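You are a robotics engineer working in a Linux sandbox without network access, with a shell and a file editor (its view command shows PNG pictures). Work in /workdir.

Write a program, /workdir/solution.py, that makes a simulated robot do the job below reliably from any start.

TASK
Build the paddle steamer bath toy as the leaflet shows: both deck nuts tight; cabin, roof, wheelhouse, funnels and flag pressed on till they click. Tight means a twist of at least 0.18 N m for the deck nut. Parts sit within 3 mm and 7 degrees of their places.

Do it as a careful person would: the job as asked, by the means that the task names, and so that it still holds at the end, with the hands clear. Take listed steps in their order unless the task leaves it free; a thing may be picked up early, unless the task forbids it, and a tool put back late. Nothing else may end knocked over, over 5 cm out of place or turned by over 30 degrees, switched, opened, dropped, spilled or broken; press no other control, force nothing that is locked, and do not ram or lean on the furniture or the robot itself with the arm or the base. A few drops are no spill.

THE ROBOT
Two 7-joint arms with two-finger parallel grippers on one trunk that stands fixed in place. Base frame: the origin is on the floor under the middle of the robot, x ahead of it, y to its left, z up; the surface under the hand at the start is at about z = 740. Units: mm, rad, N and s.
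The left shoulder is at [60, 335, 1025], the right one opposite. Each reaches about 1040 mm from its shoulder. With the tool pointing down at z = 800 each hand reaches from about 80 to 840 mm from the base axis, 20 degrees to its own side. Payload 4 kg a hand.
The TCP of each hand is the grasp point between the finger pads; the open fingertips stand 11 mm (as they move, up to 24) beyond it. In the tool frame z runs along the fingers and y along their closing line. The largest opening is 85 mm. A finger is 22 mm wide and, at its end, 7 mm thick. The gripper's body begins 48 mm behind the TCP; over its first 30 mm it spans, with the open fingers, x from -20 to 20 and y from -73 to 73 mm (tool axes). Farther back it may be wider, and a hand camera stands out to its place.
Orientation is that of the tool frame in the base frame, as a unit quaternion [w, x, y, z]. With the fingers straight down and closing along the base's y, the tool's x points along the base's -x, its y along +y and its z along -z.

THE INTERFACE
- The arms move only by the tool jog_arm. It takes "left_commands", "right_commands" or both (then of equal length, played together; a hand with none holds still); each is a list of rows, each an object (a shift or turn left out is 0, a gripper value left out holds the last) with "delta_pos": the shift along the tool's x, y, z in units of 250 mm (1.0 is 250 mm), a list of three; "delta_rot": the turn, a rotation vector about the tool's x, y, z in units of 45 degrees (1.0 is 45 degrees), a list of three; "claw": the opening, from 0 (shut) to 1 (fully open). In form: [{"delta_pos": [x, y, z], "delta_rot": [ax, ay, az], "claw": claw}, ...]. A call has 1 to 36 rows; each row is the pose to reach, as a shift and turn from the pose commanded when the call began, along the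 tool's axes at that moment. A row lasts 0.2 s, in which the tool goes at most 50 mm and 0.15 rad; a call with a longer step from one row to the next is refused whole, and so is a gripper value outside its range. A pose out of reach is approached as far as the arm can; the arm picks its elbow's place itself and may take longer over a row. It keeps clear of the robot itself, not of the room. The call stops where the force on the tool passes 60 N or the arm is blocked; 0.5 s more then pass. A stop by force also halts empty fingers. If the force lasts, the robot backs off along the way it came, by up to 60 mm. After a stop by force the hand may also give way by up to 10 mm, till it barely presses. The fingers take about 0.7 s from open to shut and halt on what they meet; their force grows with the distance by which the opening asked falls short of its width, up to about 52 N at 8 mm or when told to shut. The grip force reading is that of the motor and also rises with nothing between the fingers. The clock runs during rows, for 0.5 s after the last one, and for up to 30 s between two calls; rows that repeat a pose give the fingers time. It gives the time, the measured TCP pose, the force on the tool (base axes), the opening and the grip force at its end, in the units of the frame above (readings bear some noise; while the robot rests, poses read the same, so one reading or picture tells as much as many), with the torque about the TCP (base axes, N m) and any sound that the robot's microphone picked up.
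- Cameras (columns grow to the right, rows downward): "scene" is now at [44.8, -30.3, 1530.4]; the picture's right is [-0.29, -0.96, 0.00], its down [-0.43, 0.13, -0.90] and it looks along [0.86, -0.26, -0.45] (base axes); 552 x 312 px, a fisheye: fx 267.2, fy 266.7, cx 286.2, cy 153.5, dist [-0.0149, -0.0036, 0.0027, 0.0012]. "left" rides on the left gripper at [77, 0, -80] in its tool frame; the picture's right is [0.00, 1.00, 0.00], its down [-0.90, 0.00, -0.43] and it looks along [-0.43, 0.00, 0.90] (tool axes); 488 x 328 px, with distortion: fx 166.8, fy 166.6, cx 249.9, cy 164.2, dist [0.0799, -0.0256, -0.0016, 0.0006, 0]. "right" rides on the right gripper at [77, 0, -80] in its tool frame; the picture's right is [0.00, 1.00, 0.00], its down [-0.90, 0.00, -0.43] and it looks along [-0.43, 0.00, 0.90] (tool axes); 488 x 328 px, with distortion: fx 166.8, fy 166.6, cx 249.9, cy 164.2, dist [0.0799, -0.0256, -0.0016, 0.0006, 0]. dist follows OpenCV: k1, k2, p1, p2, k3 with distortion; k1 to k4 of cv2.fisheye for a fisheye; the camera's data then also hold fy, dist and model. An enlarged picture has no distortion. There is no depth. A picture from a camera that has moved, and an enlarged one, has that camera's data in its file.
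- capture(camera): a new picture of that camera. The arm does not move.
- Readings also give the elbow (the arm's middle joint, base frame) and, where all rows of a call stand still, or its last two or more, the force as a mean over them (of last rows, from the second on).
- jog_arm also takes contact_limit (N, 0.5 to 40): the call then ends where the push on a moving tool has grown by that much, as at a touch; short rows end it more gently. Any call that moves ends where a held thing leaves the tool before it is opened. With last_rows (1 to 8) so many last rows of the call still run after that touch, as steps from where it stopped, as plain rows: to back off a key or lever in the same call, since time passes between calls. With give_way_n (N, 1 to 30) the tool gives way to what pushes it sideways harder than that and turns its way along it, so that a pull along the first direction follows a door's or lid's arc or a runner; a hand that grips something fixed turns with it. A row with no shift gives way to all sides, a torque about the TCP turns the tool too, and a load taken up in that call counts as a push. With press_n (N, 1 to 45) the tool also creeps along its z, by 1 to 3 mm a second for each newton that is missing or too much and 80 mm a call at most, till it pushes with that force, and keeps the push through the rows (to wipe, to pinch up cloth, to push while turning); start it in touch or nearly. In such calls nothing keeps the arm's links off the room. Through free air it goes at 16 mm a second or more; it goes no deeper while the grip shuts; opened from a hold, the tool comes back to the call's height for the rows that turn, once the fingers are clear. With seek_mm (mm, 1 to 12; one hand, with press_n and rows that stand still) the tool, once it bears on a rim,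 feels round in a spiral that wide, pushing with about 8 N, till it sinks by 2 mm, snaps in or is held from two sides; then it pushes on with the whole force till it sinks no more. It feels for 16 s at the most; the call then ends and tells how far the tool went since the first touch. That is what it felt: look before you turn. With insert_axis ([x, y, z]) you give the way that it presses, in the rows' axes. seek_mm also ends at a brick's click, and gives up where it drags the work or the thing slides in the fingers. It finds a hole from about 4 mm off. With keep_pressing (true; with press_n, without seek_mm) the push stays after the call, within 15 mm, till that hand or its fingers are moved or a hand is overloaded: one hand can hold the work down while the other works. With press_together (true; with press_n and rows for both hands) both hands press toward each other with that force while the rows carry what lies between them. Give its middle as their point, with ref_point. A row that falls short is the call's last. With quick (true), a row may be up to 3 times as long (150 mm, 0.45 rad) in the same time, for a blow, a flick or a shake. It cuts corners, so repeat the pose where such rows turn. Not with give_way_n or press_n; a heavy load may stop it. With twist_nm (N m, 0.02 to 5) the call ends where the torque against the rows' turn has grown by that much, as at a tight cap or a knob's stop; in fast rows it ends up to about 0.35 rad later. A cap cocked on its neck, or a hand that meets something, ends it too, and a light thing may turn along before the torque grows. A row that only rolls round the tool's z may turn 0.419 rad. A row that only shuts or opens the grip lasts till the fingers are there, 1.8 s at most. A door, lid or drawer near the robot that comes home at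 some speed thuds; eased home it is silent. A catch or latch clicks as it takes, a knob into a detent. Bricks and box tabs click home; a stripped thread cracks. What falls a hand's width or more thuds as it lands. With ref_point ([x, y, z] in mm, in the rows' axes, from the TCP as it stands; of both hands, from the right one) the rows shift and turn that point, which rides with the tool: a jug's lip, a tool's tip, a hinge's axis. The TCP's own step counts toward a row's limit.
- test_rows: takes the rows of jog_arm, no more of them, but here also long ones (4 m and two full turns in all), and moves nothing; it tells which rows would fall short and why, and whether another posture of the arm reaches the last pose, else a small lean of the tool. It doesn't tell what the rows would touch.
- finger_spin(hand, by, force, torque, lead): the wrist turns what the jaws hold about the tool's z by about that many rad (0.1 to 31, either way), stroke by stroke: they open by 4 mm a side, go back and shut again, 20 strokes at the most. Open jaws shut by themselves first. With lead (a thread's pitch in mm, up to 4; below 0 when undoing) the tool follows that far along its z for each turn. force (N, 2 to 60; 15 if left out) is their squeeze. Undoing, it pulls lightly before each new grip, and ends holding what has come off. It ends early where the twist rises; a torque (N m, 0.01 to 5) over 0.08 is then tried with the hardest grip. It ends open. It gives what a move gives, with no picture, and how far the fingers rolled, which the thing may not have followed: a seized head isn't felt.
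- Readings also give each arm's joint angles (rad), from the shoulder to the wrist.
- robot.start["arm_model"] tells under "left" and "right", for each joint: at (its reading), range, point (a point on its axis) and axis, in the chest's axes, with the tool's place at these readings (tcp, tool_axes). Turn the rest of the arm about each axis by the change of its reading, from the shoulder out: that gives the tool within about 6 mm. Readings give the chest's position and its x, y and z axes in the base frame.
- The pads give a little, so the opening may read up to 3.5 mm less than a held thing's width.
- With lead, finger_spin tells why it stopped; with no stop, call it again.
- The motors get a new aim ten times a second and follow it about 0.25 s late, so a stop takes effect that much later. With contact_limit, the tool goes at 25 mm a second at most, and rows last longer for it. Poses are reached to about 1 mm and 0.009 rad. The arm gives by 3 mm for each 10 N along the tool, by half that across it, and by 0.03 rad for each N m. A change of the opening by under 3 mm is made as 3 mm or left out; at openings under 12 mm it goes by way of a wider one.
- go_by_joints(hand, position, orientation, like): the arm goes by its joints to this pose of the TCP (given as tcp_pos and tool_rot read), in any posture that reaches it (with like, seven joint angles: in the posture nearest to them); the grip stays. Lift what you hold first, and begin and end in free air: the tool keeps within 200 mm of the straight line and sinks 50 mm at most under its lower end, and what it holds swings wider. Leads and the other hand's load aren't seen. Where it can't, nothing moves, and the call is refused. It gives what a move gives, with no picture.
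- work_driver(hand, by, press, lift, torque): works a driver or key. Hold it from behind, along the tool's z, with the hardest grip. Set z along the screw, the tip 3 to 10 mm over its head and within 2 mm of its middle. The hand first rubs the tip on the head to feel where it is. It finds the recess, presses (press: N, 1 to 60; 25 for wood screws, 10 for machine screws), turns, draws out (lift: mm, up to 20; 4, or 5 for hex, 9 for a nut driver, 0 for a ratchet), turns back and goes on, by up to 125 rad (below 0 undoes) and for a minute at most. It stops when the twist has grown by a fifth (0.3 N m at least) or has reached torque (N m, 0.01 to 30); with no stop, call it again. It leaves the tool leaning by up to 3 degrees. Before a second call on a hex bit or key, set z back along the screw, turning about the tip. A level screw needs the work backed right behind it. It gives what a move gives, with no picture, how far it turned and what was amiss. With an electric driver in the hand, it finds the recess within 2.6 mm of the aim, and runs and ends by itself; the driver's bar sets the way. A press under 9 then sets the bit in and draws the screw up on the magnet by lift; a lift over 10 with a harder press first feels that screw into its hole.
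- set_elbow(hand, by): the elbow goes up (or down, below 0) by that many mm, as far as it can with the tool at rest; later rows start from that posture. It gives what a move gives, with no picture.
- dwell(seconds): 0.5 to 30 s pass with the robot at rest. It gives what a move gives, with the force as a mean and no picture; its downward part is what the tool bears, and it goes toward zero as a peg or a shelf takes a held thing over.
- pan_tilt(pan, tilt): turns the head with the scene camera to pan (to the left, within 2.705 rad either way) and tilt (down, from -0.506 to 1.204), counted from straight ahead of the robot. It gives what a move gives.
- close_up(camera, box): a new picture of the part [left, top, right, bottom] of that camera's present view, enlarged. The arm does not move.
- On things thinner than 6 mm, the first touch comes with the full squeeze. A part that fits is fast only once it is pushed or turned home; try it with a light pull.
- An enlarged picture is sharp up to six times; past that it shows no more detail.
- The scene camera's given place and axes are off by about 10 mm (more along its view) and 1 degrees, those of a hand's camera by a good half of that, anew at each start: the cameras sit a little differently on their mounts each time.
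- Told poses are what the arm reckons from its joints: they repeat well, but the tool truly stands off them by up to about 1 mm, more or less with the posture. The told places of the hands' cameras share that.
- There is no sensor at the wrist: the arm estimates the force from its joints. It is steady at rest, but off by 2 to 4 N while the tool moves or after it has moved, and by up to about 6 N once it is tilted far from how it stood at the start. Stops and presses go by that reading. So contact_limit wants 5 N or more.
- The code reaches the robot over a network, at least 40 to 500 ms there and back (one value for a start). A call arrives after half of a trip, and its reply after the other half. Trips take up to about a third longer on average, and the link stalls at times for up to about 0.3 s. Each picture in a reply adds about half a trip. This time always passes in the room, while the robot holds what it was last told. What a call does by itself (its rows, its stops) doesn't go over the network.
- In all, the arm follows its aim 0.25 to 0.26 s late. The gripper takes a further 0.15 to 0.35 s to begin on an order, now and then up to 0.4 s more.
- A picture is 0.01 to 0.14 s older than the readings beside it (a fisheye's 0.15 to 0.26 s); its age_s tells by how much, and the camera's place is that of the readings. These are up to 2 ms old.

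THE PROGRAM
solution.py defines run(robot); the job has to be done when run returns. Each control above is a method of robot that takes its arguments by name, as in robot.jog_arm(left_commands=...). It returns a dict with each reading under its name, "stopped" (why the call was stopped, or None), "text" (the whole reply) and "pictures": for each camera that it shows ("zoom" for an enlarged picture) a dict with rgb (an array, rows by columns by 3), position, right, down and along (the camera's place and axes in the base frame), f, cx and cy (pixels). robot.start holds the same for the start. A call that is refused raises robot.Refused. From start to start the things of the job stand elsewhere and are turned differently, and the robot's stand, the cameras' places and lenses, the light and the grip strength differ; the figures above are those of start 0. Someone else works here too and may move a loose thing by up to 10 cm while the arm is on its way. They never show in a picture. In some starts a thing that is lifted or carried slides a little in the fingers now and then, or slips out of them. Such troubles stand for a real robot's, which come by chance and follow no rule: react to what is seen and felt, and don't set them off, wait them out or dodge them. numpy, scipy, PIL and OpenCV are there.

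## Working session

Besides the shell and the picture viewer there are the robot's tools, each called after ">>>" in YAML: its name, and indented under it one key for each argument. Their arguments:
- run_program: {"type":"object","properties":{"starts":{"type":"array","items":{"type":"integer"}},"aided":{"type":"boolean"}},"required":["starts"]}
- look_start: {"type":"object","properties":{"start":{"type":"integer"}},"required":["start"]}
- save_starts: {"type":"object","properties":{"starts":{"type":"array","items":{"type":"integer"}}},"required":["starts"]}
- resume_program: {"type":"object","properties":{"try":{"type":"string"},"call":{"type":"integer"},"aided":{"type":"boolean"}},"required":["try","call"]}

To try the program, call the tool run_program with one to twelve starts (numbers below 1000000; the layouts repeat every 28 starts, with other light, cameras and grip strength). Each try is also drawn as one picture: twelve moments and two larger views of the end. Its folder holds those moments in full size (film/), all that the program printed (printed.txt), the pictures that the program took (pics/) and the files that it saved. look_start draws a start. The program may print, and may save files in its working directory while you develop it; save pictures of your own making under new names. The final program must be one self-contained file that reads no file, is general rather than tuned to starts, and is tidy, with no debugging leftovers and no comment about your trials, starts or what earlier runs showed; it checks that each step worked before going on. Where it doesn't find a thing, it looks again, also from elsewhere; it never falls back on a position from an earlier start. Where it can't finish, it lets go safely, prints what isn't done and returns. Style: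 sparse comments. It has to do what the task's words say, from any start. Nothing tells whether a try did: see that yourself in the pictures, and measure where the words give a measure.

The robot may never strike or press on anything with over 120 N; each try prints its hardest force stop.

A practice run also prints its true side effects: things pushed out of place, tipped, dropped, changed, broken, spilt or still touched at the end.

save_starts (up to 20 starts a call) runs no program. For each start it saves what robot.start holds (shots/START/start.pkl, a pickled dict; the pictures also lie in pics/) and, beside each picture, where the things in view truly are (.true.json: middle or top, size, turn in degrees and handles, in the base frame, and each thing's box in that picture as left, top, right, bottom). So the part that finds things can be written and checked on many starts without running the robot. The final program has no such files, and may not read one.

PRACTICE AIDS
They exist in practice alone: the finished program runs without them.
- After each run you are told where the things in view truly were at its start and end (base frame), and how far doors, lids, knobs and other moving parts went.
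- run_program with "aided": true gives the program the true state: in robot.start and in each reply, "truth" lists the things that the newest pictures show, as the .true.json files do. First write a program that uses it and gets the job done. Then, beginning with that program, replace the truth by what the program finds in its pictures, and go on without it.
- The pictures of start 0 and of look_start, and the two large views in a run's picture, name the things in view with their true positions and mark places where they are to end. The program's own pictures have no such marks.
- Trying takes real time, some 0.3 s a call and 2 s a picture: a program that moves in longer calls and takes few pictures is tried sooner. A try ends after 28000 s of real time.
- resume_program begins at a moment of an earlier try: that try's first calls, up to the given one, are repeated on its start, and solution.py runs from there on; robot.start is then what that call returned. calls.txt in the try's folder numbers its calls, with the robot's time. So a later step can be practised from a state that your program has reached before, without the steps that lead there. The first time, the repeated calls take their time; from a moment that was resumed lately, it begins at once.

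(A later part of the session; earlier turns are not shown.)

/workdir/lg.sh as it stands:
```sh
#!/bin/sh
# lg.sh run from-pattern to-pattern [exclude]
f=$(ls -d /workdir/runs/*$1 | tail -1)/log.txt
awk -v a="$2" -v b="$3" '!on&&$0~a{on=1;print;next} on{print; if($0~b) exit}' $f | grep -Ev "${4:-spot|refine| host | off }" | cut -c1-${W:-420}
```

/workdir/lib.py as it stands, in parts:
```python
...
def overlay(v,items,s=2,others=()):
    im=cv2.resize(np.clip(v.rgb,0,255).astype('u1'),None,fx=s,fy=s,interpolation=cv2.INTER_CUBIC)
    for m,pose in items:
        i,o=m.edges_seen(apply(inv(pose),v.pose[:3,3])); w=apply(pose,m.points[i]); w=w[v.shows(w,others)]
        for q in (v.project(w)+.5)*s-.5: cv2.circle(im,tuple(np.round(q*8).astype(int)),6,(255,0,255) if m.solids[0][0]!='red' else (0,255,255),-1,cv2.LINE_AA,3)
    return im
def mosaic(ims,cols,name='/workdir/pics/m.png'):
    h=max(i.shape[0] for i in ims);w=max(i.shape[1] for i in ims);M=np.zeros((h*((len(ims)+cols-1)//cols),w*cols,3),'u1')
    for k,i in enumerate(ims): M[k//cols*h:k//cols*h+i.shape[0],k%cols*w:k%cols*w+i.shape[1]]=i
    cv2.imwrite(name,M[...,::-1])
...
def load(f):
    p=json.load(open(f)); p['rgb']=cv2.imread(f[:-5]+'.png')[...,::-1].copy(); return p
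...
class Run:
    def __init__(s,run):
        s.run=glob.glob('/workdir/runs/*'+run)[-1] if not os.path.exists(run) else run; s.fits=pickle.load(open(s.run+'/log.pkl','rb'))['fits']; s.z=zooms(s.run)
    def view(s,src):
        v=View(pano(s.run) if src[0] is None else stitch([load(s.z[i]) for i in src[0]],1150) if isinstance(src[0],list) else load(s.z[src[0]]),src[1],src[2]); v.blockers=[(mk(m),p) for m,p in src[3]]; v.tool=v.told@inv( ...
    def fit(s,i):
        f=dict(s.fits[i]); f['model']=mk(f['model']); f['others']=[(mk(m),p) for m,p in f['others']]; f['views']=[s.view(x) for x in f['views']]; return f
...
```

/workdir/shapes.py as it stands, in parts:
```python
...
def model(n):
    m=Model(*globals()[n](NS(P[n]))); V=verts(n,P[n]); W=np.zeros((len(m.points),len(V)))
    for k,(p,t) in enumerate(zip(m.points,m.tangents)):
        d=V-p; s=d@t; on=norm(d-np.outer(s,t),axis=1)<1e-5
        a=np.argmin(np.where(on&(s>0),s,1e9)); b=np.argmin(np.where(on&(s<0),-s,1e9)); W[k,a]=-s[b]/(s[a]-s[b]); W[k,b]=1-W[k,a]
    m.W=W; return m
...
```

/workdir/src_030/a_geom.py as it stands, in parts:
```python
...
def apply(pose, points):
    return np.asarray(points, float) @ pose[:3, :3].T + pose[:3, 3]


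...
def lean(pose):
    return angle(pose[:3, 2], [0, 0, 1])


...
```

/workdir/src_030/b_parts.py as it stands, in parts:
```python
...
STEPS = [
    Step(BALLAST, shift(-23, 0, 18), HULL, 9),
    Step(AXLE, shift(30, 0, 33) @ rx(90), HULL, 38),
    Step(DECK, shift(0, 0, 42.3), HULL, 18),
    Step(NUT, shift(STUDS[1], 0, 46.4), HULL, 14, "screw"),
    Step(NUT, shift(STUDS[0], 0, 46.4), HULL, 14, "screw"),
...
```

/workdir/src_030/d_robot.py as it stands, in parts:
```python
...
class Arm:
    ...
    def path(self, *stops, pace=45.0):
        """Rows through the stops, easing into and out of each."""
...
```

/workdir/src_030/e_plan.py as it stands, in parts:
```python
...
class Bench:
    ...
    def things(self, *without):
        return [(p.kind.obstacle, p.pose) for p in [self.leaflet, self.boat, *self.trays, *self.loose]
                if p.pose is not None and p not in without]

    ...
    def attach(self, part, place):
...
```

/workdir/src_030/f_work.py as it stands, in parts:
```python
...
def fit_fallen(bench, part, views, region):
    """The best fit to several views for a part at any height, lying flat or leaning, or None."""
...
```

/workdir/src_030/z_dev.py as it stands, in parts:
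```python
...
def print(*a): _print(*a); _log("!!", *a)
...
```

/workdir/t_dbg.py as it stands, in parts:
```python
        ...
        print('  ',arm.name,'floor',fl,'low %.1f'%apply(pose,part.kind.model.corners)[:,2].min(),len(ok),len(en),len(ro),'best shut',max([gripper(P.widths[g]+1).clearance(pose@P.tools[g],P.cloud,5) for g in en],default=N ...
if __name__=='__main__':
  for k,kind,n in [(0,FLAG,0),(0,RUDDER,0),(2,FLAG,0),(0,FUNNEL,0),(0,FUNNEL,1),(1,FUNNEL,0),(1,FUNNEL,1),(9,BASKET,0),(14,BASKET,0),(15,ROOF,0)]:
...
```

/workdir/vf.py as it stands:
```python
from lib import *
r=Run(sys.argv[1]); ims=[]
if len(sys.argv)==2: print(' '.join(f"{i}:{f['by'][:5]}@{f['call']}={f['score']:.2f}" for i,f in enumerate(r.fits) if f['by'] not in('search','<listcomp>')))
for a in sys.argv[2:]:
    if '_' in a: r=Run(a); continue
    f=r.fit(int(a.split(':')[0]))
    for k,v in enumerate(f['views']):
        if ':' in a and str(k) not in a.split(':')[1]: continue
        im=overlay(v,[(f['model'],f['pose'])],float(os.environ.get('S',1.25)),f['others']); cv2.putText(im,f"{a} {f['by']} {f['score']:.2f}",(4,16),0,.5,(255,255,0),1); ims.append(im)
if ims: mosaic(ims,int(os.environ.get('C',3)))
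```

>>> run_program:
  starts: [149,172,140,141]

```text
start 149: the program ran to its end; ended at 129 s after 37 calls; force stops 0; side effects: none; picture: runs/031_start149/film.png
truly, at the start (base frame, mm): steamer hull middle [694.0, -88.0, 770.0], turned 172.0 degrees; ballast block middle [612.0, 232.0, 757.0], turned 101.0 degrees; paddle wheel axle middle [694.0, 192.0, 771.0], turned -176.0 degrees; steamer deck middle [681.0, 331.0, 754.0], turned 3.0 degrees; steamer mast middle [725.0, -448.0, 793.0], turned -90.0 degrees; lookout basket middle [566.0, -409.0, 751.0], turned -168.0 degrees; steamer rudder middle [598.0, -446.0, 771.0], turned 0.0 degrees; deck nut middle [595.0, -296.0, 752.0], turned 88.0 degrees; deck nut middle [669.0, -440.0, 752.0], turned 164.0 degrees; steamer cabin middle [883.0, -316.0, 758.0], turned 97.0 degrees; cabin roof middle [705.0, -308.0, 754.0], turned -90.0 degrees; steamer wheelhouse middle [804.0, -395.0, 757.0], turned -123.0 degrees; steamer funnel middle [703.0, -214.0, 751.0], turned -114.0 degrees; steamer funnel middle [733.0, -400.0, 755.0], turned 119.0 degrees; mast flag middle [653.0, -320.0, 748.0], turned -100.0 degrees; grey toy tray middle [684.0, 279.0, 745.0], turned -87.0 degrees
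truly, at the end (base frame, mm): steamer hull middle [694.0, -88.0, 770.0], turned 172.0 degrees; ballast block middle [612.0, 232.0, 757.0], turned 101.0 degrees; paddle wheel axle middle [694.0, 192.0, 771.0], turned -176.0 degrees; steamer deck middle [681.0, 331.0, 754.0], turned 3.0 degrees; steamer mast middle [725.0, -448.0, 793.0], turned -90.0 degrees; lookout basket middle [566.0, -409.0, 751.0], turned -168.0 degrees; steamer rudder middle [598.0, -446.0, 771.0], turned 0.0 degrees; deck nut middle [595.0, -296.0, 752.0], turned 88.0 degrees; deck nut middle [669.0, -440.0, 752.0], turned 164.0 degrees; steamer cabin middle [883.0, -316.0, 758.0], turned 97.0 degrees; cabin roof middle [705.0, -308.0, 754.0], turned -90.0 degrees; steamer wheelhouse middle [804.0, -395.0, 757.0], turned -123.0 degrees; steamer funnel middle [703.0, -214.0, 751.0], turned -114.0 degrees; steamer funnel middle [733.0, -400.0, 755.0], turned 119.0 degrees; mast flag middle [653.0, -320.0, 748.0], turned -100.0 degrees; grey toy tray middle [684.0, 279.0, 745.0], turned -87.0 degrees

start 172: the program ran to its end; ended at 147 s after 37 calls; force stops 0; side effects: none; picture: runs/031_start172/film.png
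truly, at the start (base frame, mm): steamer hull middle [683.0, -6.0, 770.0], turned 39.0 degrees; ballast block middle [610.0, 209.0, 757.0], turned 174.0 degrees; paddle wheel axle middle [733.0, 235.0, 773.0], turned -93.0 degrees; steamer deck middle [693.0, 349.0, 754.0], turned -3.0 degrees; steamer mast middle [725.0, -448.0, 793.0], turned -90.0 degrees; lookout basket middle [694.0, -448.0, 751.0], turned -93.0 degrees; steamer rudder middle [575.0, -407.0, 750.0], turned 40.0 degrees; deck nut middle [584.0, -193.0, 748.0], turned 115.0 degrees; deck nut middle [566.0, -304.0, 752.0], turned -171.0 degrees; steamer cabin middle [788.0, -308.0, 762.0], turned -90.0 degrees; cabin roof middle [705.0, -308.0, 754.0], turned -90.0 degrees; steamer wheelhouse middle [874.0, -327.0, 753.0], turned -33.0 degrees; steamer funnel middle [635.0, -278.0, 766.0], turned -90.0 degrees; steamer funnel middle [719.0, -399.0, 755.0], turned -172.0 degrees; mast flag middle [676.0, -395.0, 748.0], turned -153.0 degrees; green toy tray middle [685.0, -360.0, 760.0], turned -90.0 degrees
truly, at the end (base frame, mm): steamer hull middle [683.0, -6.0, 770.0], turned 39.0 degrees; ballast block middle [610.0, 209.0, 757.0], turned 174.0 degrees; paddle wheel axle middle [733.0, 235.0, 773.0], turned -93.0 degrees; steamer deck middle [693.0, 349.0, 754.0], turned -3.0 degrees; steamer mast middle [725.0, -448.0, 793.0], turned -90.0 degrees; lookout basket middle [694.0, -448.0, 751.0], turned -93.0 degrees; steamer rudder middle [575.0, -407.0, 750.0], turned 40.0 degrees; deck nut middle [584.0, -193.0, 748.0], turned 115.0 degrees; deck nut middle [566.0, -304.0, 752.0], turned -171.0 degrees; steamer cabin middle [788.0, -308.0, 762.0], turned -90.0 degrees; cabin roof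 middle [705.0, -308.0, 754.0], turned -90.0 degrees; steamer wheelhouse middle [874.0, -327.0, 753.0], turned -33.0 degrees; steamer funnel middle [635.0, -278.0, 766.0], turned -90.0 degrees; steamer funnel middle [719.0, -399.0, 755.0], turned -172.0 degrees; mast flag middle [676.0, -395.0, 748.0], turned -153.0 degrees

start 140: the program ran to its end; ended at 145 s after 37 calls; force stops 0; side effects: none; picture: runs/031_start140/film.png
truly, at the start (base frame, mm): steamer hull middle [652.0, -35.0, 770.0], turned -9.0 degrees; ballast block middle [588.0, 243.0, 757.0], turned -79.0 degrees; paddle wheel axle middle [714.0, 277.0, 773.0], turned -80.0 degrees; steamer deck middle [699.0, 376.0, 754.0], turned 1.0 degrees; steamer mast middle [716.0, -401.0, 793.0], turned -90.0 degrees; lookout basket middle [568.0, -347.0, 751.0], turned -90.0 degrees; steamer rudder middle [669.0, -397.0, 749.0], turned -59.0 degrees; deck nut middle [588.0, -175.0, 748.0], turned 135.0 degrees; deck nut middle [568.0, -289.0, 752.0], turned -90.0 degrees; steamer cabin middle [945.0, -292.0, 758.0], turned 25.0 degrees; cabin roof middle [731.0, -298.0, 754.0], turned -22.0 degrees; steamer wheelhouse middle [789.0, -382.0, 757.0], turned -76.0 degrees; steamer funnel middle [727.0, -213.0, 755.0], turned -87.0 degrees; steamer funnel middle [699.0, -157.0, 751.0], turned 75.0 degrees; mast flag middle [633.0, -305.0, 748.0], turned 173.0 degrees; grey toy tray middle [700.0, 324.0, 745.0], turned -89.0 degrees
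truly, at the end (base frame, mm): steamer hull middle [652.0, -35.0, 770.0], turned -9.0 degrees; ballast block middle [588.0, 243.0, 757.0], turned -79.0 degrees; paddle wheel axle middle [714.0, 277.0, 773.0], turned -80.0 degrees; steamer deck middle [699.0, 376.0, 754.0], turned 1.0 degrees; steamer mast middle [716.0, -401.0, 793.0], turned -90.0 degrees; lookout basket middle [568.0, -347.0, 751.0], turned -90.0 degrees; steamer rudder middle [669.0, -397.0, 749.0], turned -59.0 degrees; deck nut middle [588.0, -175.0, 748.0], turned 135.0 degrees; deck nut middle [568.0, -289.0, 752.0], turned -90.0 degrees; steamer cabin middle [945.0, -292.0, 758.0], turned 25.0 degrees; cabin roof middle [731.0, -298.0, 754.0], turned -22.0 degrees; steamer wheelhouse middle [789.0, -382.0, 757.0], turned -76.0 degrees; steamer funnel middle [727.0, -213.0, 755.0], turned -87.0 degrees; steamer funnel middle [699.0, -157.0, 751.0], turned 75.0 degrees; mast flag middle [633.0, -305.0, 748.0], turned 173.0 degrees

start 141: the program ran to its end; ended at 152 s after 37 calls; force stops 0; side effects: none; picture: runs/031_start141/film.png
truly, at the start (base frame, mm): steamer hull middle [713.0, 73.0, 770.0], turned 123.0 degrees; ballast block middle [578.0, 348.0, 757.0], turned -93.0 degrees; paddle wheel axle middle [726.0, 339.0, 773.0], turned -93.0 degrees; steamer deck middle [685.0, 453.0, 754.0], turned -3.0 degrees; steamer mast middle [725.0, -348.0, 793.0], turned -90.0 degrees; lookout basket middle [577.0, -294.0, 751.0], turned -90.0 degrees; steamer rudder middle [598.0, -346.0, 771.0], turned 0.0 degrees; deck nut middle [571.0, -159.0, 752.0], turned 6.0 degrees; deck nut middle [577.0, -236.0, 752.0], turned -90.0 degrees; steamer cabin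 middle [788.0, -208.0, 762.0], turned -90.0 degrees; cabin roof middle [705.0, -208.0, 754.0], turned -90.0 degrees; steamer wheelhouse middle [891.0, -191.0, 753.0], turned -22.0 degrees; steamer funnel middle [720.0, -290.0, 755.0], turned -14.0 degrees; steamer funnel middle [706.0, -128.0, 751.0], turned 90.0 degrees; mast flag middle [630.0, -255.0, 748.0], turned 171.0 degrees; green toy tray middle [685.0, -260.0, 760.0], turned -90.0 degrees
truly, at the end (base frame, mm): steamer hull middle [713.0, 73.0, 770.0], turned 123.0 degrees; ballast block middle [578.0, 348.0, 757.0], turned -93.0 degrees; paddle wheel axle middle [726.0, 339.0, 773.0], turned -93.0 degrees; steamer deck middle [685.0, 453.0, 754.0], turned -3.0 degrees; steamer mast middle [725.0, -348.0, 793.0], turned -90.0 degrees; lookout basket middle [577.0, -294.0, 751.0], turned -90.0 degrees; steamer rudder middle [598.0, -346.0, 771.0], turned 0.0 degrees; deck nut middle [571.0, -159.0, 752.0], turned 6.0 degrees; deck nut middle [577.0, -236.0, 752.0], turned -90.0 degrees; steamer cabin middle [788.0, -208.0, 762.0], turned -90.0 degrees; cabin roof middle [705.0, -208.0, 754.0], turned -90.0 degrees; steamer wheelhouse middle [891.0, -191.0, 753.0], turned -22.0 degrees; steamer funnel middle [720.0, -290.0, 755.0], turned -14.0 degrees; steamer funnel middle [706.0, -128.0, 751.0], turned 90.0 degrees; mast flag middle [630.0, -255.0, 748.0], turned 171.0 degrees
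```

```bash
cd /workdir && for s in 149 172 140 141; do echo == $s; grep "^#" runs/031_start$s/log.txt | cut -c1-170; done; ls runs/031_start149/pics; cat mos.py
```

```text
== 149
#-1 old left parked [-2.22 0.30 -1.70 2.02 0.32 1.18 -0.13] [-2.31 0.31 -1.84 2.05 0.32 1.19 -0.19]
#-1   J [0.30 0.96 -0.65] [-1.84 -0.03 -1.00]
#-1   J [-0.44 0.75 -0.61] [-1.67 -0.03 -0.84]
#-1   J [-0.67 0.74 -0.76] [-1.72 -0.02 -0.90]
#-1   J [-0.22 0.95 -0.92] [-1.75 -0.02 -0.92]
#-1   J [-0.41 0.82 -0.80] [-1.83 -0.02 -1.00]
#-1 new left parked [-1.34 0.25 -0.60 1.92 0.17 1.02 0.14] [-1.39 0.24 -0.65 1.94 0.17 1.02 0.13]
#-1   J [0.38 0.90 -0.43] [-1.34 0.24 -0.58]
#-1   J [-0.34 0.71 -0.42] [-1.34 0.24 -0.59]
#-1   J [-0.58 0.69 -0.60] [-1.35 0.24 -0.60]
#-1   J [-0.17 0.90 -0.76] [-1.37 0.26 -0.64]
#-1   J [-0.32 0.76 -0.62] [-1.37 0.25 -0.64]
#-1 J failed go_by_joints was refused: it found no way there; nothing moved
#-1 J flipped [-2.90 -0.10 -2.43 2.05 0.32 1.19 -0.19] [-2.22 0.30 -1.70 2.03 0.33 1.18 -0.15]
#-1 J out [-0.85 0.62 -1.18 1.46 0.56 1.45 -0.33] <503.4 406.3 1025.0 h -0.2 179.7 -135.1>
#-1 J swung [0.38 0.39 -0.39 1.47 0.15 1.31 -1.52]
== 172
#-1 old left parked [-2.22 0.30 -1.70 2.02 0.33 1.18 -0.14] [-2.31 0.31 -1.84 2.05 0.32 1.19 -0.19]
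#-1   J [-0.02 1.03 -0.80] [-2.22 0.27 -1.66]
#-1   J [-0.28 1.07 -1.04] [-2.25 0.25 -1.68]
#-1   J [-0.30 0.98 -1.17] [-2.27 0.25 -1.69]
#-1   J [-0.21 0.84 -0.92] [-2.28 0.23 -1.68]
#-1   J [-0.32 0.71 -0.72] [-2.29 0.20 -1.66]
#-1 new left parked [-1.36 0.25 -0.61 1.92 0.16 1.02 0.16] [-1.39 0.24 -0.65 1.94 0.17 1.02 0.13]
#-1   J [0.06 0.96 -0.52] [-1.34 0.24 -0.60]
#-1   J [-0.20 0.98 -0.77] [-1.37 0.25 -0.63]
#-1   J [-0.23 0.87 -0.92] [-1.35 0.25 -0.61]
#-1   J [-0.12 0.75 -0.70] [-1.36 0.25 -0.62]
#-1   J [-0.18 0.64 -0.45] [-1.36 0.25 -0.62]
#-1 J failed go_by_joints was refused: it found no way there; nothing moved
#-1 J flipped [-2.90 -0.10 -2.43 2.05 0.32 1.19 -0.19] [-2.22 0.30 -1.70 2.02 0.32 1.18 -0.14]
#-1 J out [-0.85 0.62 -1.18 1.46 0.57 1.44 -0.34] <503.7 406.9 1023.9 h 0.2 179.9 90.1>
#-1 J swung [0.38 0.39 -0.40 1.48 0.15 1.31 -1.52]
== 140
#-1 old left parked [-2.24 0.30 -1.72 2.03 0.32 1.17 -0.13] [-2.31 0.31 -1.84 2.05 0.32 1.19 -0.19]
#-1   J [-0.49 0.88 -1.10] [-2.23 0.28 -1.70]
#-1   J [0.22 1.15 -1.06] [-2.27 0.24 -1.68]
#-1   J [-0.50 0.72 -0.73] [-2.30 0.20 -1.67]
#-1   J [-0.35 1.03 -0.88] [-2.28 0.15 -1.61]
#-1   J [-0.20 0.77 -0.65] [-2.33 0.15 -1.64]
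#-1 new left parked [-1.34 0.25 -0.60 1.92 0.17 1.02 0.14] [-1.39 0.24 -0.65 1.94 0.17 1.02 0.13]
#-1   J [-0.37 0.74 -0.82] [-1.32 0.24 -0.57]
#-1   J [0.27 1.09 -0.85] [-1.35 0.26 -0.61]
#-1   J [-0.33 0.65 -0.42] [-1.36 0.25 -0.61]
#-1   J [-0.27 0.96 -0.61] [-1.38 0.25 -0.65]
#-1   J [-0.07 0.71 -0.39] [-1.38 0.26 -0.65]
#-1 J failed go_by_joints was refused: it found no way there; nothing moved
#-1 J flipped [-2.90 -0.10 -2.43 2.05 0.32 1.19 -0.19] [-2.22 0.30 -1.71 2.03 0.33 1.18 -0.15]
#-1 J out [-0.86 0.62 -1.19 1.46 0.58 1.45 -0.34] <504.3 408.5 1025.5 h 0.0 179.9 -90.0>
#-1 J swung [0.38 0.39 -0.39 1.47 0.16 1.31 -1.52]
== 141
#-1 old left parked [-2.23 0.30 -1.71 2.03 0.33 1.18 -0.14] [-2.31 0.31 -1.84 2.05 0.32 1.19 -0.19]
#-1   J [0.26 0.96 -0.81] [-2.20 0.29 -1.67]
#-1   J [-0.53 0.86 -0.72] [-2.28 0.22 -1.69]
#-1   J [0.17 1.14 -1.02] [-2.21 0.22 -1.60]
#-1   J [0.24 0.97 -0.78] [-2.24 0.24 -1.65]
#-1   J [0.10 1.08 -1.08] [-2.00 -0.01 -1.18]
#-1 new left parked [-1.34 0.25 -0.60 1.92 0.16 1.02 0.15] [-1.39 0.24 -0.65 1.94 0.17 1.02 0.13]
#-1   J [0.34 0.90 -0.61] [-1.36 0.25 -0.61]
#-1   J [-0.36 0.77 -0.36] [-1.37 0.25 -0.62]
#-1   J [0.21 1.09 -0.82] [-1.36 0.26 -0.64]
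#-1   J [0.31 0.92 -0.60] [-1.37 0.26 -0.64]
#-1   J [0.15 1.02 -0.90] [-1.41 0.26 -0.68]
#-1 J failed go_by_joints was refused: it found no way there; nothing moved
#-1 J flipped [-2.90 -0.10 -2.43 2.05 0.32 1.19 -0.19] [-2.23 0.30 -1.72 2.03 0.33 1.17 -0.14]
#-1 J out [-0.86 0.62 -1.18 1.45 0.57 1.44 -0.34] <504.4 408.9 1024.5 h 0.5 179.5 -89.8>
#-1 J swung [0.39 0.39 -0.39 1.47 0.15 1.31 -1.52]
000_left.json
000_left.png
000_right.json
000_right.png
000_scene.json
000_scene.png
002_scene.json
002_scene.png
004_scene.json
004_scene.png
011_scene.json
011_scene.png
029_scene.json
029_scene.png
import sys
from PIL import Image, ImageDraw
# usage: mos.py out cols scale files...
out,cols,scale=sys.argv[1],int(sys.argv[2]),float(sys.argv[3])
ims=[]
for f in sys.argv[4:]:
    im=Image.open(f).convert('RGB'); im=im.resize((int(im.width*scale),int(im.height*scale)),Image.LANCZOS)
    ImageDraw.Draw(im).text((2,2),f.split('/')[-1][:-4],fill=(255,0,255))
    ims.append(im)
w=max(i.width for i in ims);h=max(i.height for i in ims)
M=Image.new('RGB',(w*cols,h*((len(ims)+cols-1)//cols)))
for k,i in enumerate(ims): M.paste(i,(k%cols*w,k//cols*h))
M.save(out)
```

```bash
cd /workdir && python3 mos.py pics/m.png 4 0.85 $(for s in 149 172 141; do for n in 002 004 011 029; do echo runs/031_start$s/pics/${n}_scene.png; done; done)
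```

```text
Traceback (most recent call last):
  File "/workdir/mos.py", line 7, in <module>
    im=Image.open(f).convert('RGB'); im=im.resize((int(im.width*scale),int(im.height*scale)),Image.LANCZOS)
       ~~~~~~~~~~^^^
FileNotFoundError: [Errno 2] No such file or directory: 'runs/031_start172/pics/029_scene.png'
```

View /workdir/pics/m.png

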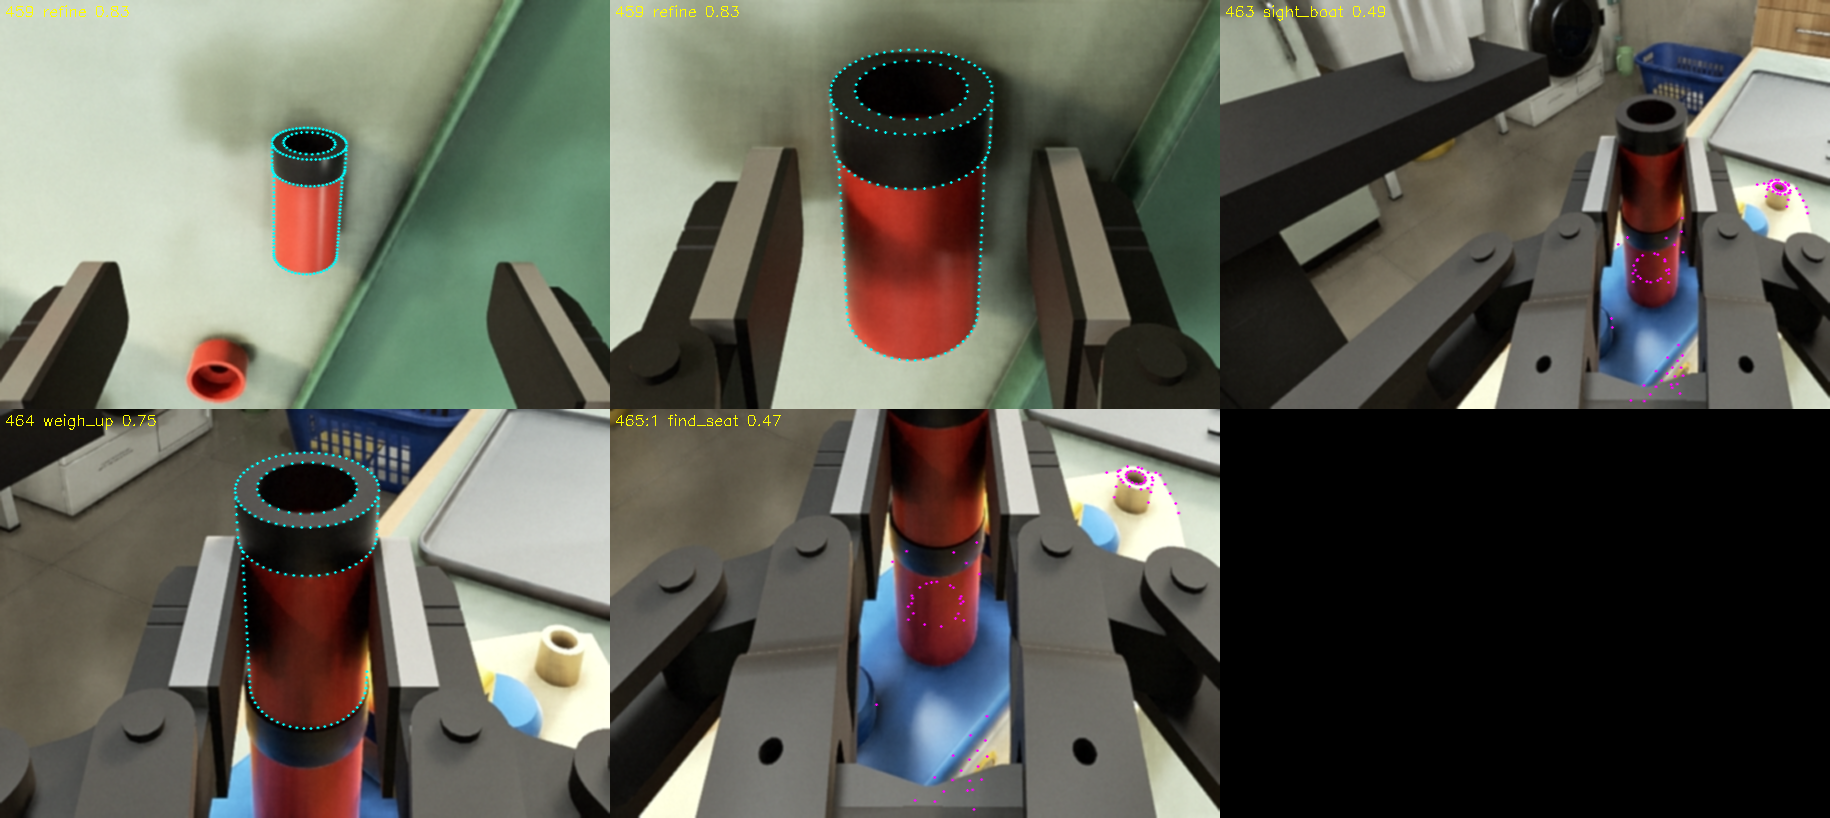

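```bash
cd /workdir && W=200 ./lg.sh 030_start140 "ACTION DROP" "Stopped" "xxxx" | head -60; echo; cat runs/030_start146/printed.txt;  W=200 ./lg.sh 030_start146 "ACTION DROP wheel" "Stopped" "xxxx" | grep -v "^  c" | head -30
```

```text
#57 ACTION DROP ballast block <617.3 55.9 787.6 h 60.3 0.2 -136.1>
  c69 jog l 617.1 55.4 807.8 F -1 -0 1 o 48.0 0 
  c70 dwe r seconds=1 250.6 -519.8 1002.3 F 0 0 1 o 85.2 0 
  c71 jog l 617.0 55.3 832.3 F -0 -1 -2 o 48.0 0 
!! Trying again: test drop of the ballast block
  c72 jog l 617.0 55.2 832.4 F -0 -1 -1 o 0.0 42 
  c73 jog l 617.0 55.2 832.4 F -0 -1 -1 o 6.0 0 
  c74 jog l 617.4 55.3 882.1 F -1 0 -2 o 6.0 0 
  c75 jog l 617.3 55.3 881.9 F -1 0 -1 o 84.8 0 
#57 ACTION bring ballast block 206.8
  c77 jog l 554.4 86.1 915.4 F 1 -1 0 o 84.8 0 
  c80 jog l 554.3 86.5 914.7 F -1 0 2 o 84.8 0 
#82 FALLEN ballast block 0.68 0.95 <619.5 49.8 769.8 h 61.2 96.0 150.9>
#82 plan ballast block right False 34.2 26 40 40 [615.2 46.7 790.7 0.14 -0.20 0.00 61.6] [749.4 -92.6 779.2 0.12 -0.12 0.00 45.0]
  c83 jog l 250.5 521.5 998.9 F 0 0 -0 o 84.8 0 
  c85 jog r 616.4 46.2 841.4 F 0 1 0 o 85.2 0 
#84 spot ballast block 0.57 1.00 <622.4 51.6 770.5 h 59.7 106.4 151.1>
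#86 refine ballast block 0.40 <625.2 52.3 758.0 h 60.1 90.0 150.1> 0.54 <622.4 51.6 769.9 h 59.7 107.0 151.2>
#86 plan ballast block right False 35.1 26 35.0 40 [616.0 53.0 790.4 -0.07 -0.30 -0.00 62.0] [749.4 -92.6 779.2 0.12 -0.12 0.00 45.0]
  c88 jog r 616.2 52.9 840.6 F 0 0 1 o 85.2 0 
#87 spot ballast block 0.56 1.00 <621.9 49.9 770.0 h 59.3 110.3 150.6>
#89 refine ballast block 0.51 <624.2 52.1 758.1 h 59.9 90.0 149.9> 0.57 <621.7 49.5 769.5 h 59.0 111.3 150.8>
#89 plan ballast block left False 17.08 62 65.0 76 [638.8 39.0 775.8 0.00 -0.00 0.00 -31.0] [621.3 -251.4 777.9 -1.19 -0.10 -0.00 -86.8]
  c91 jog r 250.7 -520.2 1001.7 F 1 -0 -0 o 85.2 0 
  c93 jog l 639.2 38.6 846.3 F -1 1 1 o 84.8 0 
  c94 jog l 639.2 38.6 846.5 F -1 1 1 o 64.8 0 
  c95 jog l 638.5 38.9 825.9 F -2 0 1 o 64.8 0 
#90 spot ballast block 0.36 1.00 <622.5 51.6 768.4 h 64.2 111.5 156.1>
#91 spot ballast block 0.48 1.00 <623.2 51.5 768.9 h 64.0 111.5 155.7>
#92 spot ballast block 0.34 0.99 <622.2 51.7 768.0 h 64.0 111.3 155.7>
!! Trying again: the ballast block is not where it was
  c99 jog l 638.5 38.8 826.1 F -2 0 1 o 70.8 0 
  c100 jog l 638.7 38.8 875.8 F -0 0 -2 o 70.8 0 
  c101 jog l 638.5 39.0 875.9 F -0 -0 -1 o 84.8 0 
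#92 ACTION bring ballast block 287.5
  c103 jog l 554.9 87.0 915.4 F 0 -0 -0 o 84.8 0 
  c106 jog l 554.3 86.0 914.5 F -2 0 0 o 84.8 0 
#113 FALLEN ballast block 0.66 0.97 <622.6 56.2 771.8 h 59.8 95.6 150.2>
#113 plan ballast block right False 34.1 26 40 40 [619.5 55.2 793.1 0.05 -0.14 0.00 60.5] [749.4 -92.6 779.2 0.12 -0.12 0.00 45.0]
  c109 jog l 249.5 520.3 999.8 F 1 -2 -0 o 84.8 0 
  c111 jog r 618.3 55.0 839.7 F 1 1 1 o 85.2 0 
#114 spot ballast block 0.37 1.00 <623.8 58.8 771.4 h 60.2 95.7 150.6>
#115 spot ballast block 0.65 0.93 <628.4 63.6 773.1 h 59.8 94.5 150.0>
#116 spot ballast block 0.31 0.95 <625.3 62.0 773.0 h 59.9 94.4 150.2>
!! Trying again: the ballast block is not where it was
#116 ACTION bring ballast block 328.5
  c116 jog r 250.1 -520.0 999.9 F 0 2 1 o 85.2 0 
  c118 jog l 554.5 86.9 915.9 F -2 1 -1 o 84.8 0 
  c121 jog l 554.5 86.3 914.7 F -2 -0 -0 o 84.8 0 
#141 FALLEN ballast block 0.65 0.97 <622.7 56.2 770.4 h 59.8 95.4 150.1>
#141 plan ballast block right False 34.1 26 40 40 [619.7 55.0 791.8 0.06 -0.14 0.00 60.4] [749.4 -92.6 779.2 0.12 -0.12 0.00 45.0]
  c124 jog l 251.9 520.9 1001.2 F 1 0 1 o 84.8 0 
  c126 jog r 620.8 52.9 838.8 F 1 0 0 o 85.2 0 
#142 spot ballast block 0.45 1.00 <625.7 57.0 771.5 h 60.0 103.7 151.0>
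#144 refine ballast block 0.34 <626.0 53.1 758.1 h 60.3 90.0 150.3> 0.44 <626.2 58.0 772.4 h 60.0 104.9 151.6>
#144 plan ballast block left False 35.4 26 35.0 40 [626.3 68.7 791.1 -0.52 0.01 0.00 -121.8] [746.8 -84.8 778.3 -0.25 -0.25 -0.00 -45.0]
  c129 jog r 252.0 -520.2 1002.2 F 1 1 0 o 85.2 0 
  c131 jog l 626.9 68.9 843.3 F -3 0 1 o 84.8 0 
  c132 jog l 626.8 68.9 843.3 F -3 0 1 o 84.8 0 
#146 spot ballast block 0.67 1.00 <621.1 53.9 776.1 h 59.8 102.4 150.8>

Trying again: test drop of the paddle wheel axle
Trying again: the left arm stopped in row 5 (left hand): the held thing left the tool; the commanded pose is now the measured one
Trying again: test drop of the deck nut
Trying again: test drop of the wheelhouse
Trying again: there is no clear way to the wheelhouse
Trying again: there is no clear way to the wheelhouse
Stopped: there is no clear way to the wheelhouse. Not done: wheelhouse, funnel, funnel, mast, lookout basket, flag, rudder, last check of the catches.
#361 ACTION DROP wheelhouse <629.2 85.0 856.7 h 56.3 0.2 132.5>
!! Trying again: test drop of the wheelhouse
#361 ACTION bring wheelhouse 1356.1
#373 FALLEN wheelhouse 0.35 1.00 <623.6 16.1 834.7 h 146.7 40.7 80.1>
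#379 FALLEN wheelhouse 0.36 1.00 <539.0 99.0 827.8 h -123.3 91.1 -33.6>
#382 spot wheelhouse 0.77 0.64 <827.8 155.1 740.1 h 97.0 0.4 123.7>
#383 spot wheelhouse 0.80 0.62 <827.6 155.3 740.1 h 97.1 0.4 -103.8>
!! Trying again: there is no clear way to the wheelhouse
#383 ACTION bring wheelhouse 1410.1
!! Trying again: there is no clear way to the wheelhouse
#383 ACTION bring wheelhouse 1410.1
!! Stopped: there is no clear way to the wheelhouse. Not done: wheelhouse, funnel, funnel, mast, lookout basket, flag, rudder, last check of the catches.
```

```bash
cd /workdir && python3 mos.py pics/m1.png 4 0.85 $(for s in 149 172 141; do ls runs/031_start$s/pics/*_scene.png | tail -4; done) && S=1.0 C=4 python3 vf.py 030_start140 82 86 89 113 114 116
```

```text
(no output)
```

View /workdir/pics/m1.png

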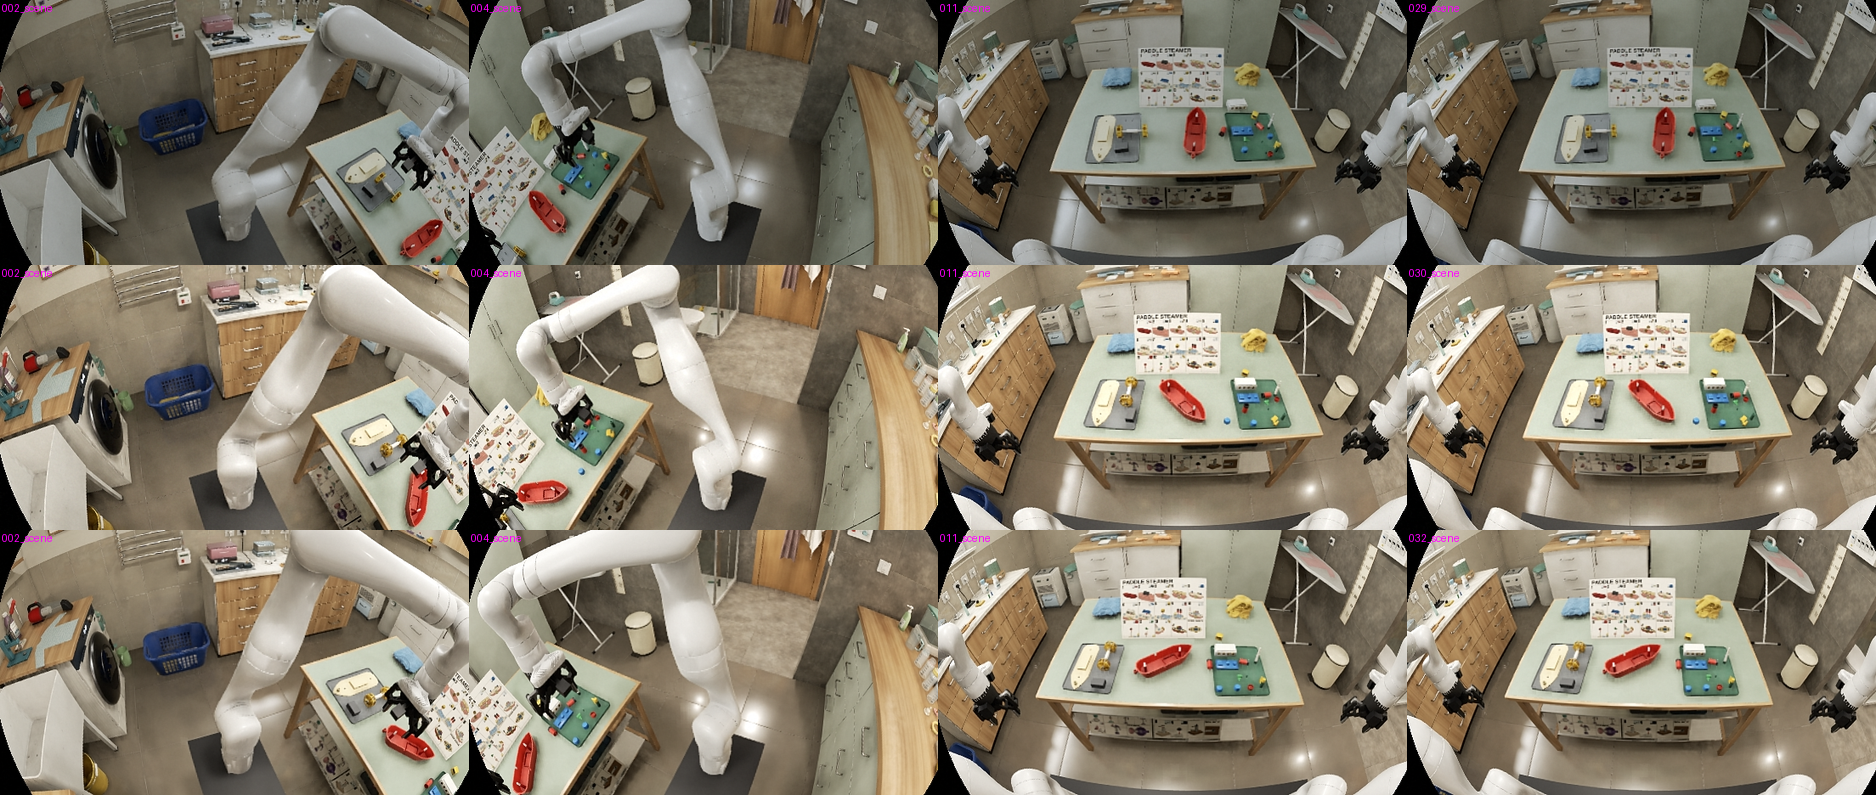

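View /workdir/pics/m.png

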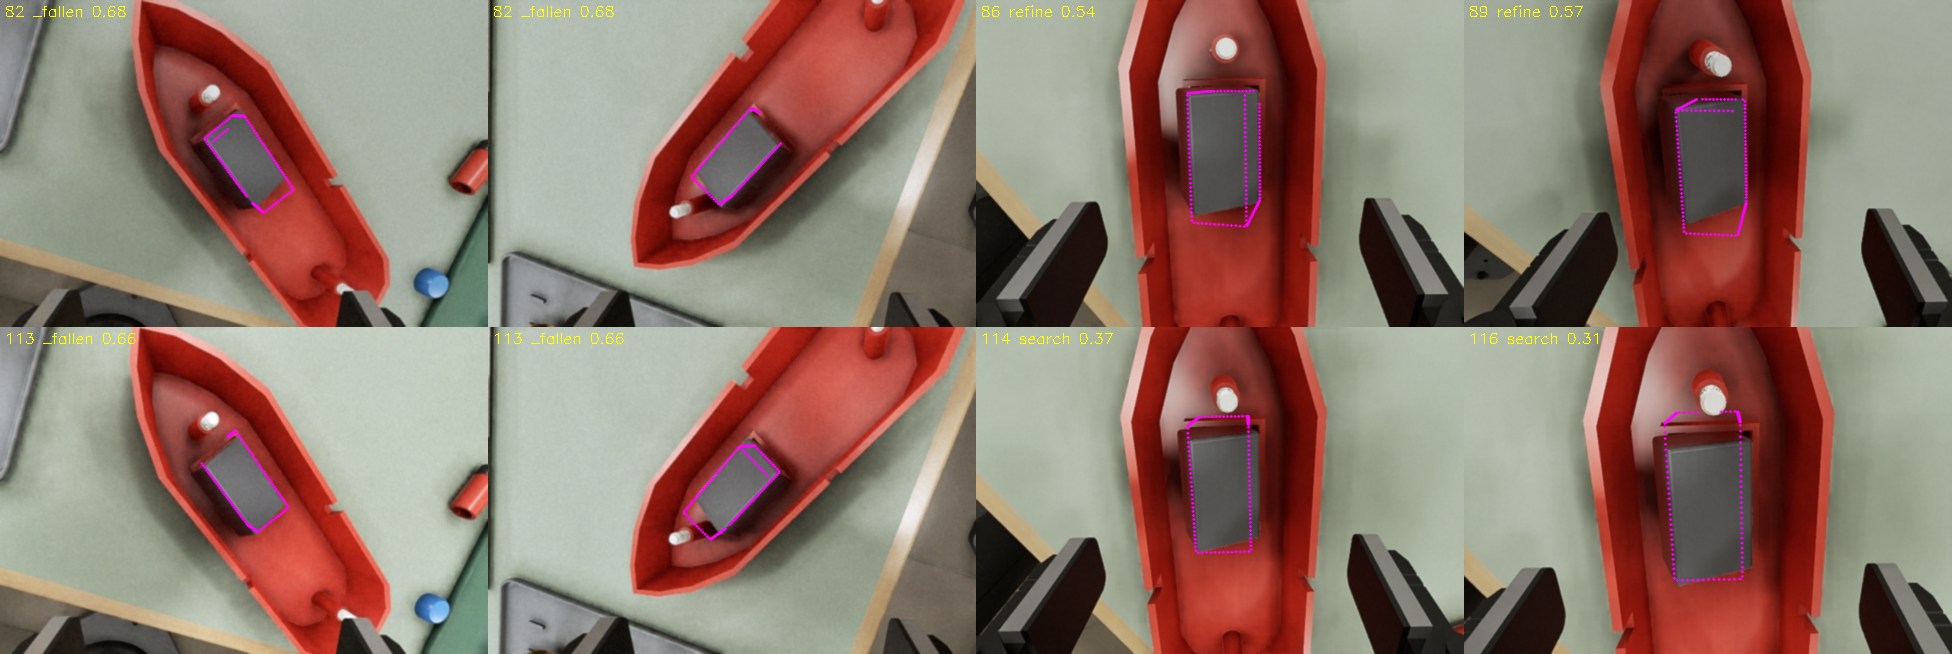

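```bash
cd /workdir && cat lib.py ed.py && nproc && cat > t_fallen.py <<'EOF'
from lib import *
import time
from multiprocessing import Pool
def job(a):
    name, i = a
    r = Run(name); rec = r.log["fallen"][i]
    be = Bench(); be.area = rec["area"]
    for step in STEPS[:rec["built"]]: be.attach(next(p for p in be.loose if p.kind is step.kind), step.place)
    for p, pose in zip([be.leaflet, be.boat, *be.trays] + be.loose, rec["fixed"] + [q for _, q in rec["loose"]]): p.pose = pose
    part = be.loose[rec["index"]]
    views = [r.view(*v) for v in rec["views"]]
    t = time.time(); fit = fit_fallen(be, part, views, rec["region"])
    txt = f"{name} {i} {part.kind.name} " + (f"s{fit.score:.2f} m{fit.merit:.2f} {apply(fit.pose, part.kind.model.centre).round()} lean {lean(fit.pose):.0f}" if fit else "none") + f" {time.time()-t:.0f}s"
    im = overlay(views[0], [(part.kind.model, fit.pose)] if fit else [], 0.8, be.things(part)); cv2.putText(im, txt[9:], (4, 14), 0, .4, (255, 255, 0), 1)
    return txt, im
if __name__ == "__main__":
    jobs = [(os.path.basename(d), i) for pat in sys.argv[1:] for d in sorted(glob.glob(f"runs/{pat}*")) for i in range(len(pickle.load(open(d + "/log.pkl", "rb")).get("fallen", [])))]
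    out = Pool(int(os.environ.get("J", 3))).map(job, jobs, 1)
    print("\n".join(t for t, _ in out)); mosaic([im for _, im in out], 5)
EOF
```

```text
import glob,pickle,json,sys,time,os
os.environ['OPENBLAS_NUM_THREADS']='1'
for _f in sorted(glob.glob('/workdir/src/[a-y]_*.py')): exec(compile(open(_f).read(),_f,'exec'))
np.set_printoptions(precision=2,suppress=True,linewidth=200)
def overlay(v,items,s=2,others=()):
    im=cv2.resize(np.clip(v.rgb,0,255).astype('u1'),None,fx=s,fy=s,interpolation=cv2.INTER_CUBIC)
    for m,pose in items:
        i,o=m.edges_seen(apply(inv(pose),v.pose[:3,3])); w=apply(pose,m.points[i]); w=w[v.shows(w,others)]
        for q in (v.project(w)+.5)*s-.5: cv2.circle(im,tuple(np.round(q*8).astype(int)),6,(255,0,255) if m.solids[0][0]!='red' else (0,255,255),-1,cv2.LINE_AA,3)
    return im
def mosaic(ims,cols,name='/workdir/pics/m.png'):
    h=max(i.shape[0] for i in ims);w=max(i.shape[1] for i in ims);M=np.zeros((h*((len(ims)+cols-1)//cols),w*cols,3),'u1')
    for k,i in enumerate(ims): M[k//cols*h:k//cols*h+i.shape[0],k%cols*w:k%cols*w+i.shape[1]]=i
    cv2.imwrite(name,M[...,::-1])
def truth(layout):
    seen={}
    for c in ['scene','left','right']:
        for t in json.load(open(f'/workdir/shots/{layout%28}/pics/000_{c}.true.json'))['things']:
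            if 'centre' in t: seen[(t['name'],tuple(t['centre']))]=t
    return list(seen.values())
def zooms(run):
    out=[]
    for f in sorted(glob.glob(run+'/pics/*_zoom.json')):
        out.append(f)
    return out
def load(f):
    p=json.load(open(f)); p['rgb']=cv2.imread(f[:-5]+'.png')[...,::-1].copy(); return p
def note(*a): pass
def pano(run):
    if os.path.exists(run+'/survey.pkl'):
        T=pickle.load(open(run+'/survey.pkl','rb'))['tiles']; return stitch([T[1],T[0],T[2]],1150)
    return stitch([load(f) for f in zooms(run)[:3]],1150)
def mk(d):
    m=Model.__new__(Model); m.__dict__=dict(d); m.__dict__.setdefault('cores',m.points); m.__dict__.setdefault('fillets',0*m.points[:,:1]); return m
class Run:
    def __init__(s,run):
        s.run=glob.glob('/workdir/runs/*'+run)[-1] if not os.path.exists(run) else run; s.fits=pickle.load(open(s.run+'/log.pkl','rb'))['fits']; s.z=zooms(s.run)
    def view(s,src):
        v=View(pano(s.run) if src[0] is None else stitch([load(s.z[i]) for i in src[0]],1150) if isinstance(src[0],list) else load(s.z[src[0]]),src[1],src[2]); v.blockers=[(mk(m),p) for m,p in src[3]]; v.tool=v.told@inv(HAND_CAMERA); return v
    def fit(s,i):
        f=dict(s.fits[i]); f['model']=mk(f['model']); f['others']=[(mk(m),p) for m,p in f['others']]; f['views']=[s.view(x) for x in f['views']]; return f
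class R0: start=dict(pictures=dict(left=0,right=0,scene=0),left_tcp_pos=[250,520,1000],right_tcp_pos=[250,-520,1000],left_tool_rot=[0,0,1,0],right_tool_rot=[0,0,1,0],left_opening=85,right_opening=85)
def true_pose(kind,t):
    R=rz(t['yaw'])@(rx(90) if t['tilt']>45 or kind is AXLE else np.eye(4))
    return shift(*t['centre'])@R@shift(*-kind.model.centre)
def true_bench(k):
    w=Builder(R0); b=w.bench; tr=truth(k); last=lambda n:n.split()[-1]
    for t in tr:
        if 'tray' in t['name']: b.trays['grey' in t['name']].pose=shift(*t['centre'][:2],740)@rz(wrap(2*(t['yaw']+90))/2)
        if 'leaflet' in t['name']: b.leaflet.pose=shift(*t['centre'][:2],740)@rz(t['yaw']+90)@shift(-95)
        if 'hull' in t['name']: b.boat.pose=true_pose(HULL,t)
    if b.trays[0].pose is None: t=[t for t in tr if last(t['name'])=='mast'][0]; b.trays[0].pose=shift(*t['centre'][:2],740)@rz(t['yaw']+90)@shift(-40,88)
    if b.trays[1].pose is None: b.trays[1].pose=shift(682,b.trays[0].pose[1,3]+645,740)
    mid=b.trays[0].pose[1,3]+320; b.area=np.array([504,1080,mid-586,mid+586])
    if b.leaflet.pose is None: b.leaflet.pose=shift(865,mid,740)
    for t in tr:
        p=next((p for p in b.loose if p.pose is None and last(p.kind.name)==last(t['name'])),None)
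        if p:
            p.pose=true_pose(p.kind,t); s=p.kind.settled(p.pose,b.floor(p.centre))
            if abs(apply(s,p.kind.model.centre)[2]-t['centre'][2])<1.6 and not(p.kind is RUDDER and t['tilt']<45): p.pose=s
    return w
def sub(p,*pairs):
    import glob
    p=glob.glob('/workdir/src/'+p+'_*.py')[0] if len(p)==1 else p
    s=open(p).read()
    for a,b in zip(pairs[::2],pairs[1::2]):
        if isinstance(a,tuple):
            i=s.index(a[0]); j=s.index(a[1],i+1) if a[1] else len(s); s=s[:i]+b+s[j:]
        else:
            assert a in s,(p,a)
            s=s.replace(a,b)
    open(p,'w').write(s)
2
```

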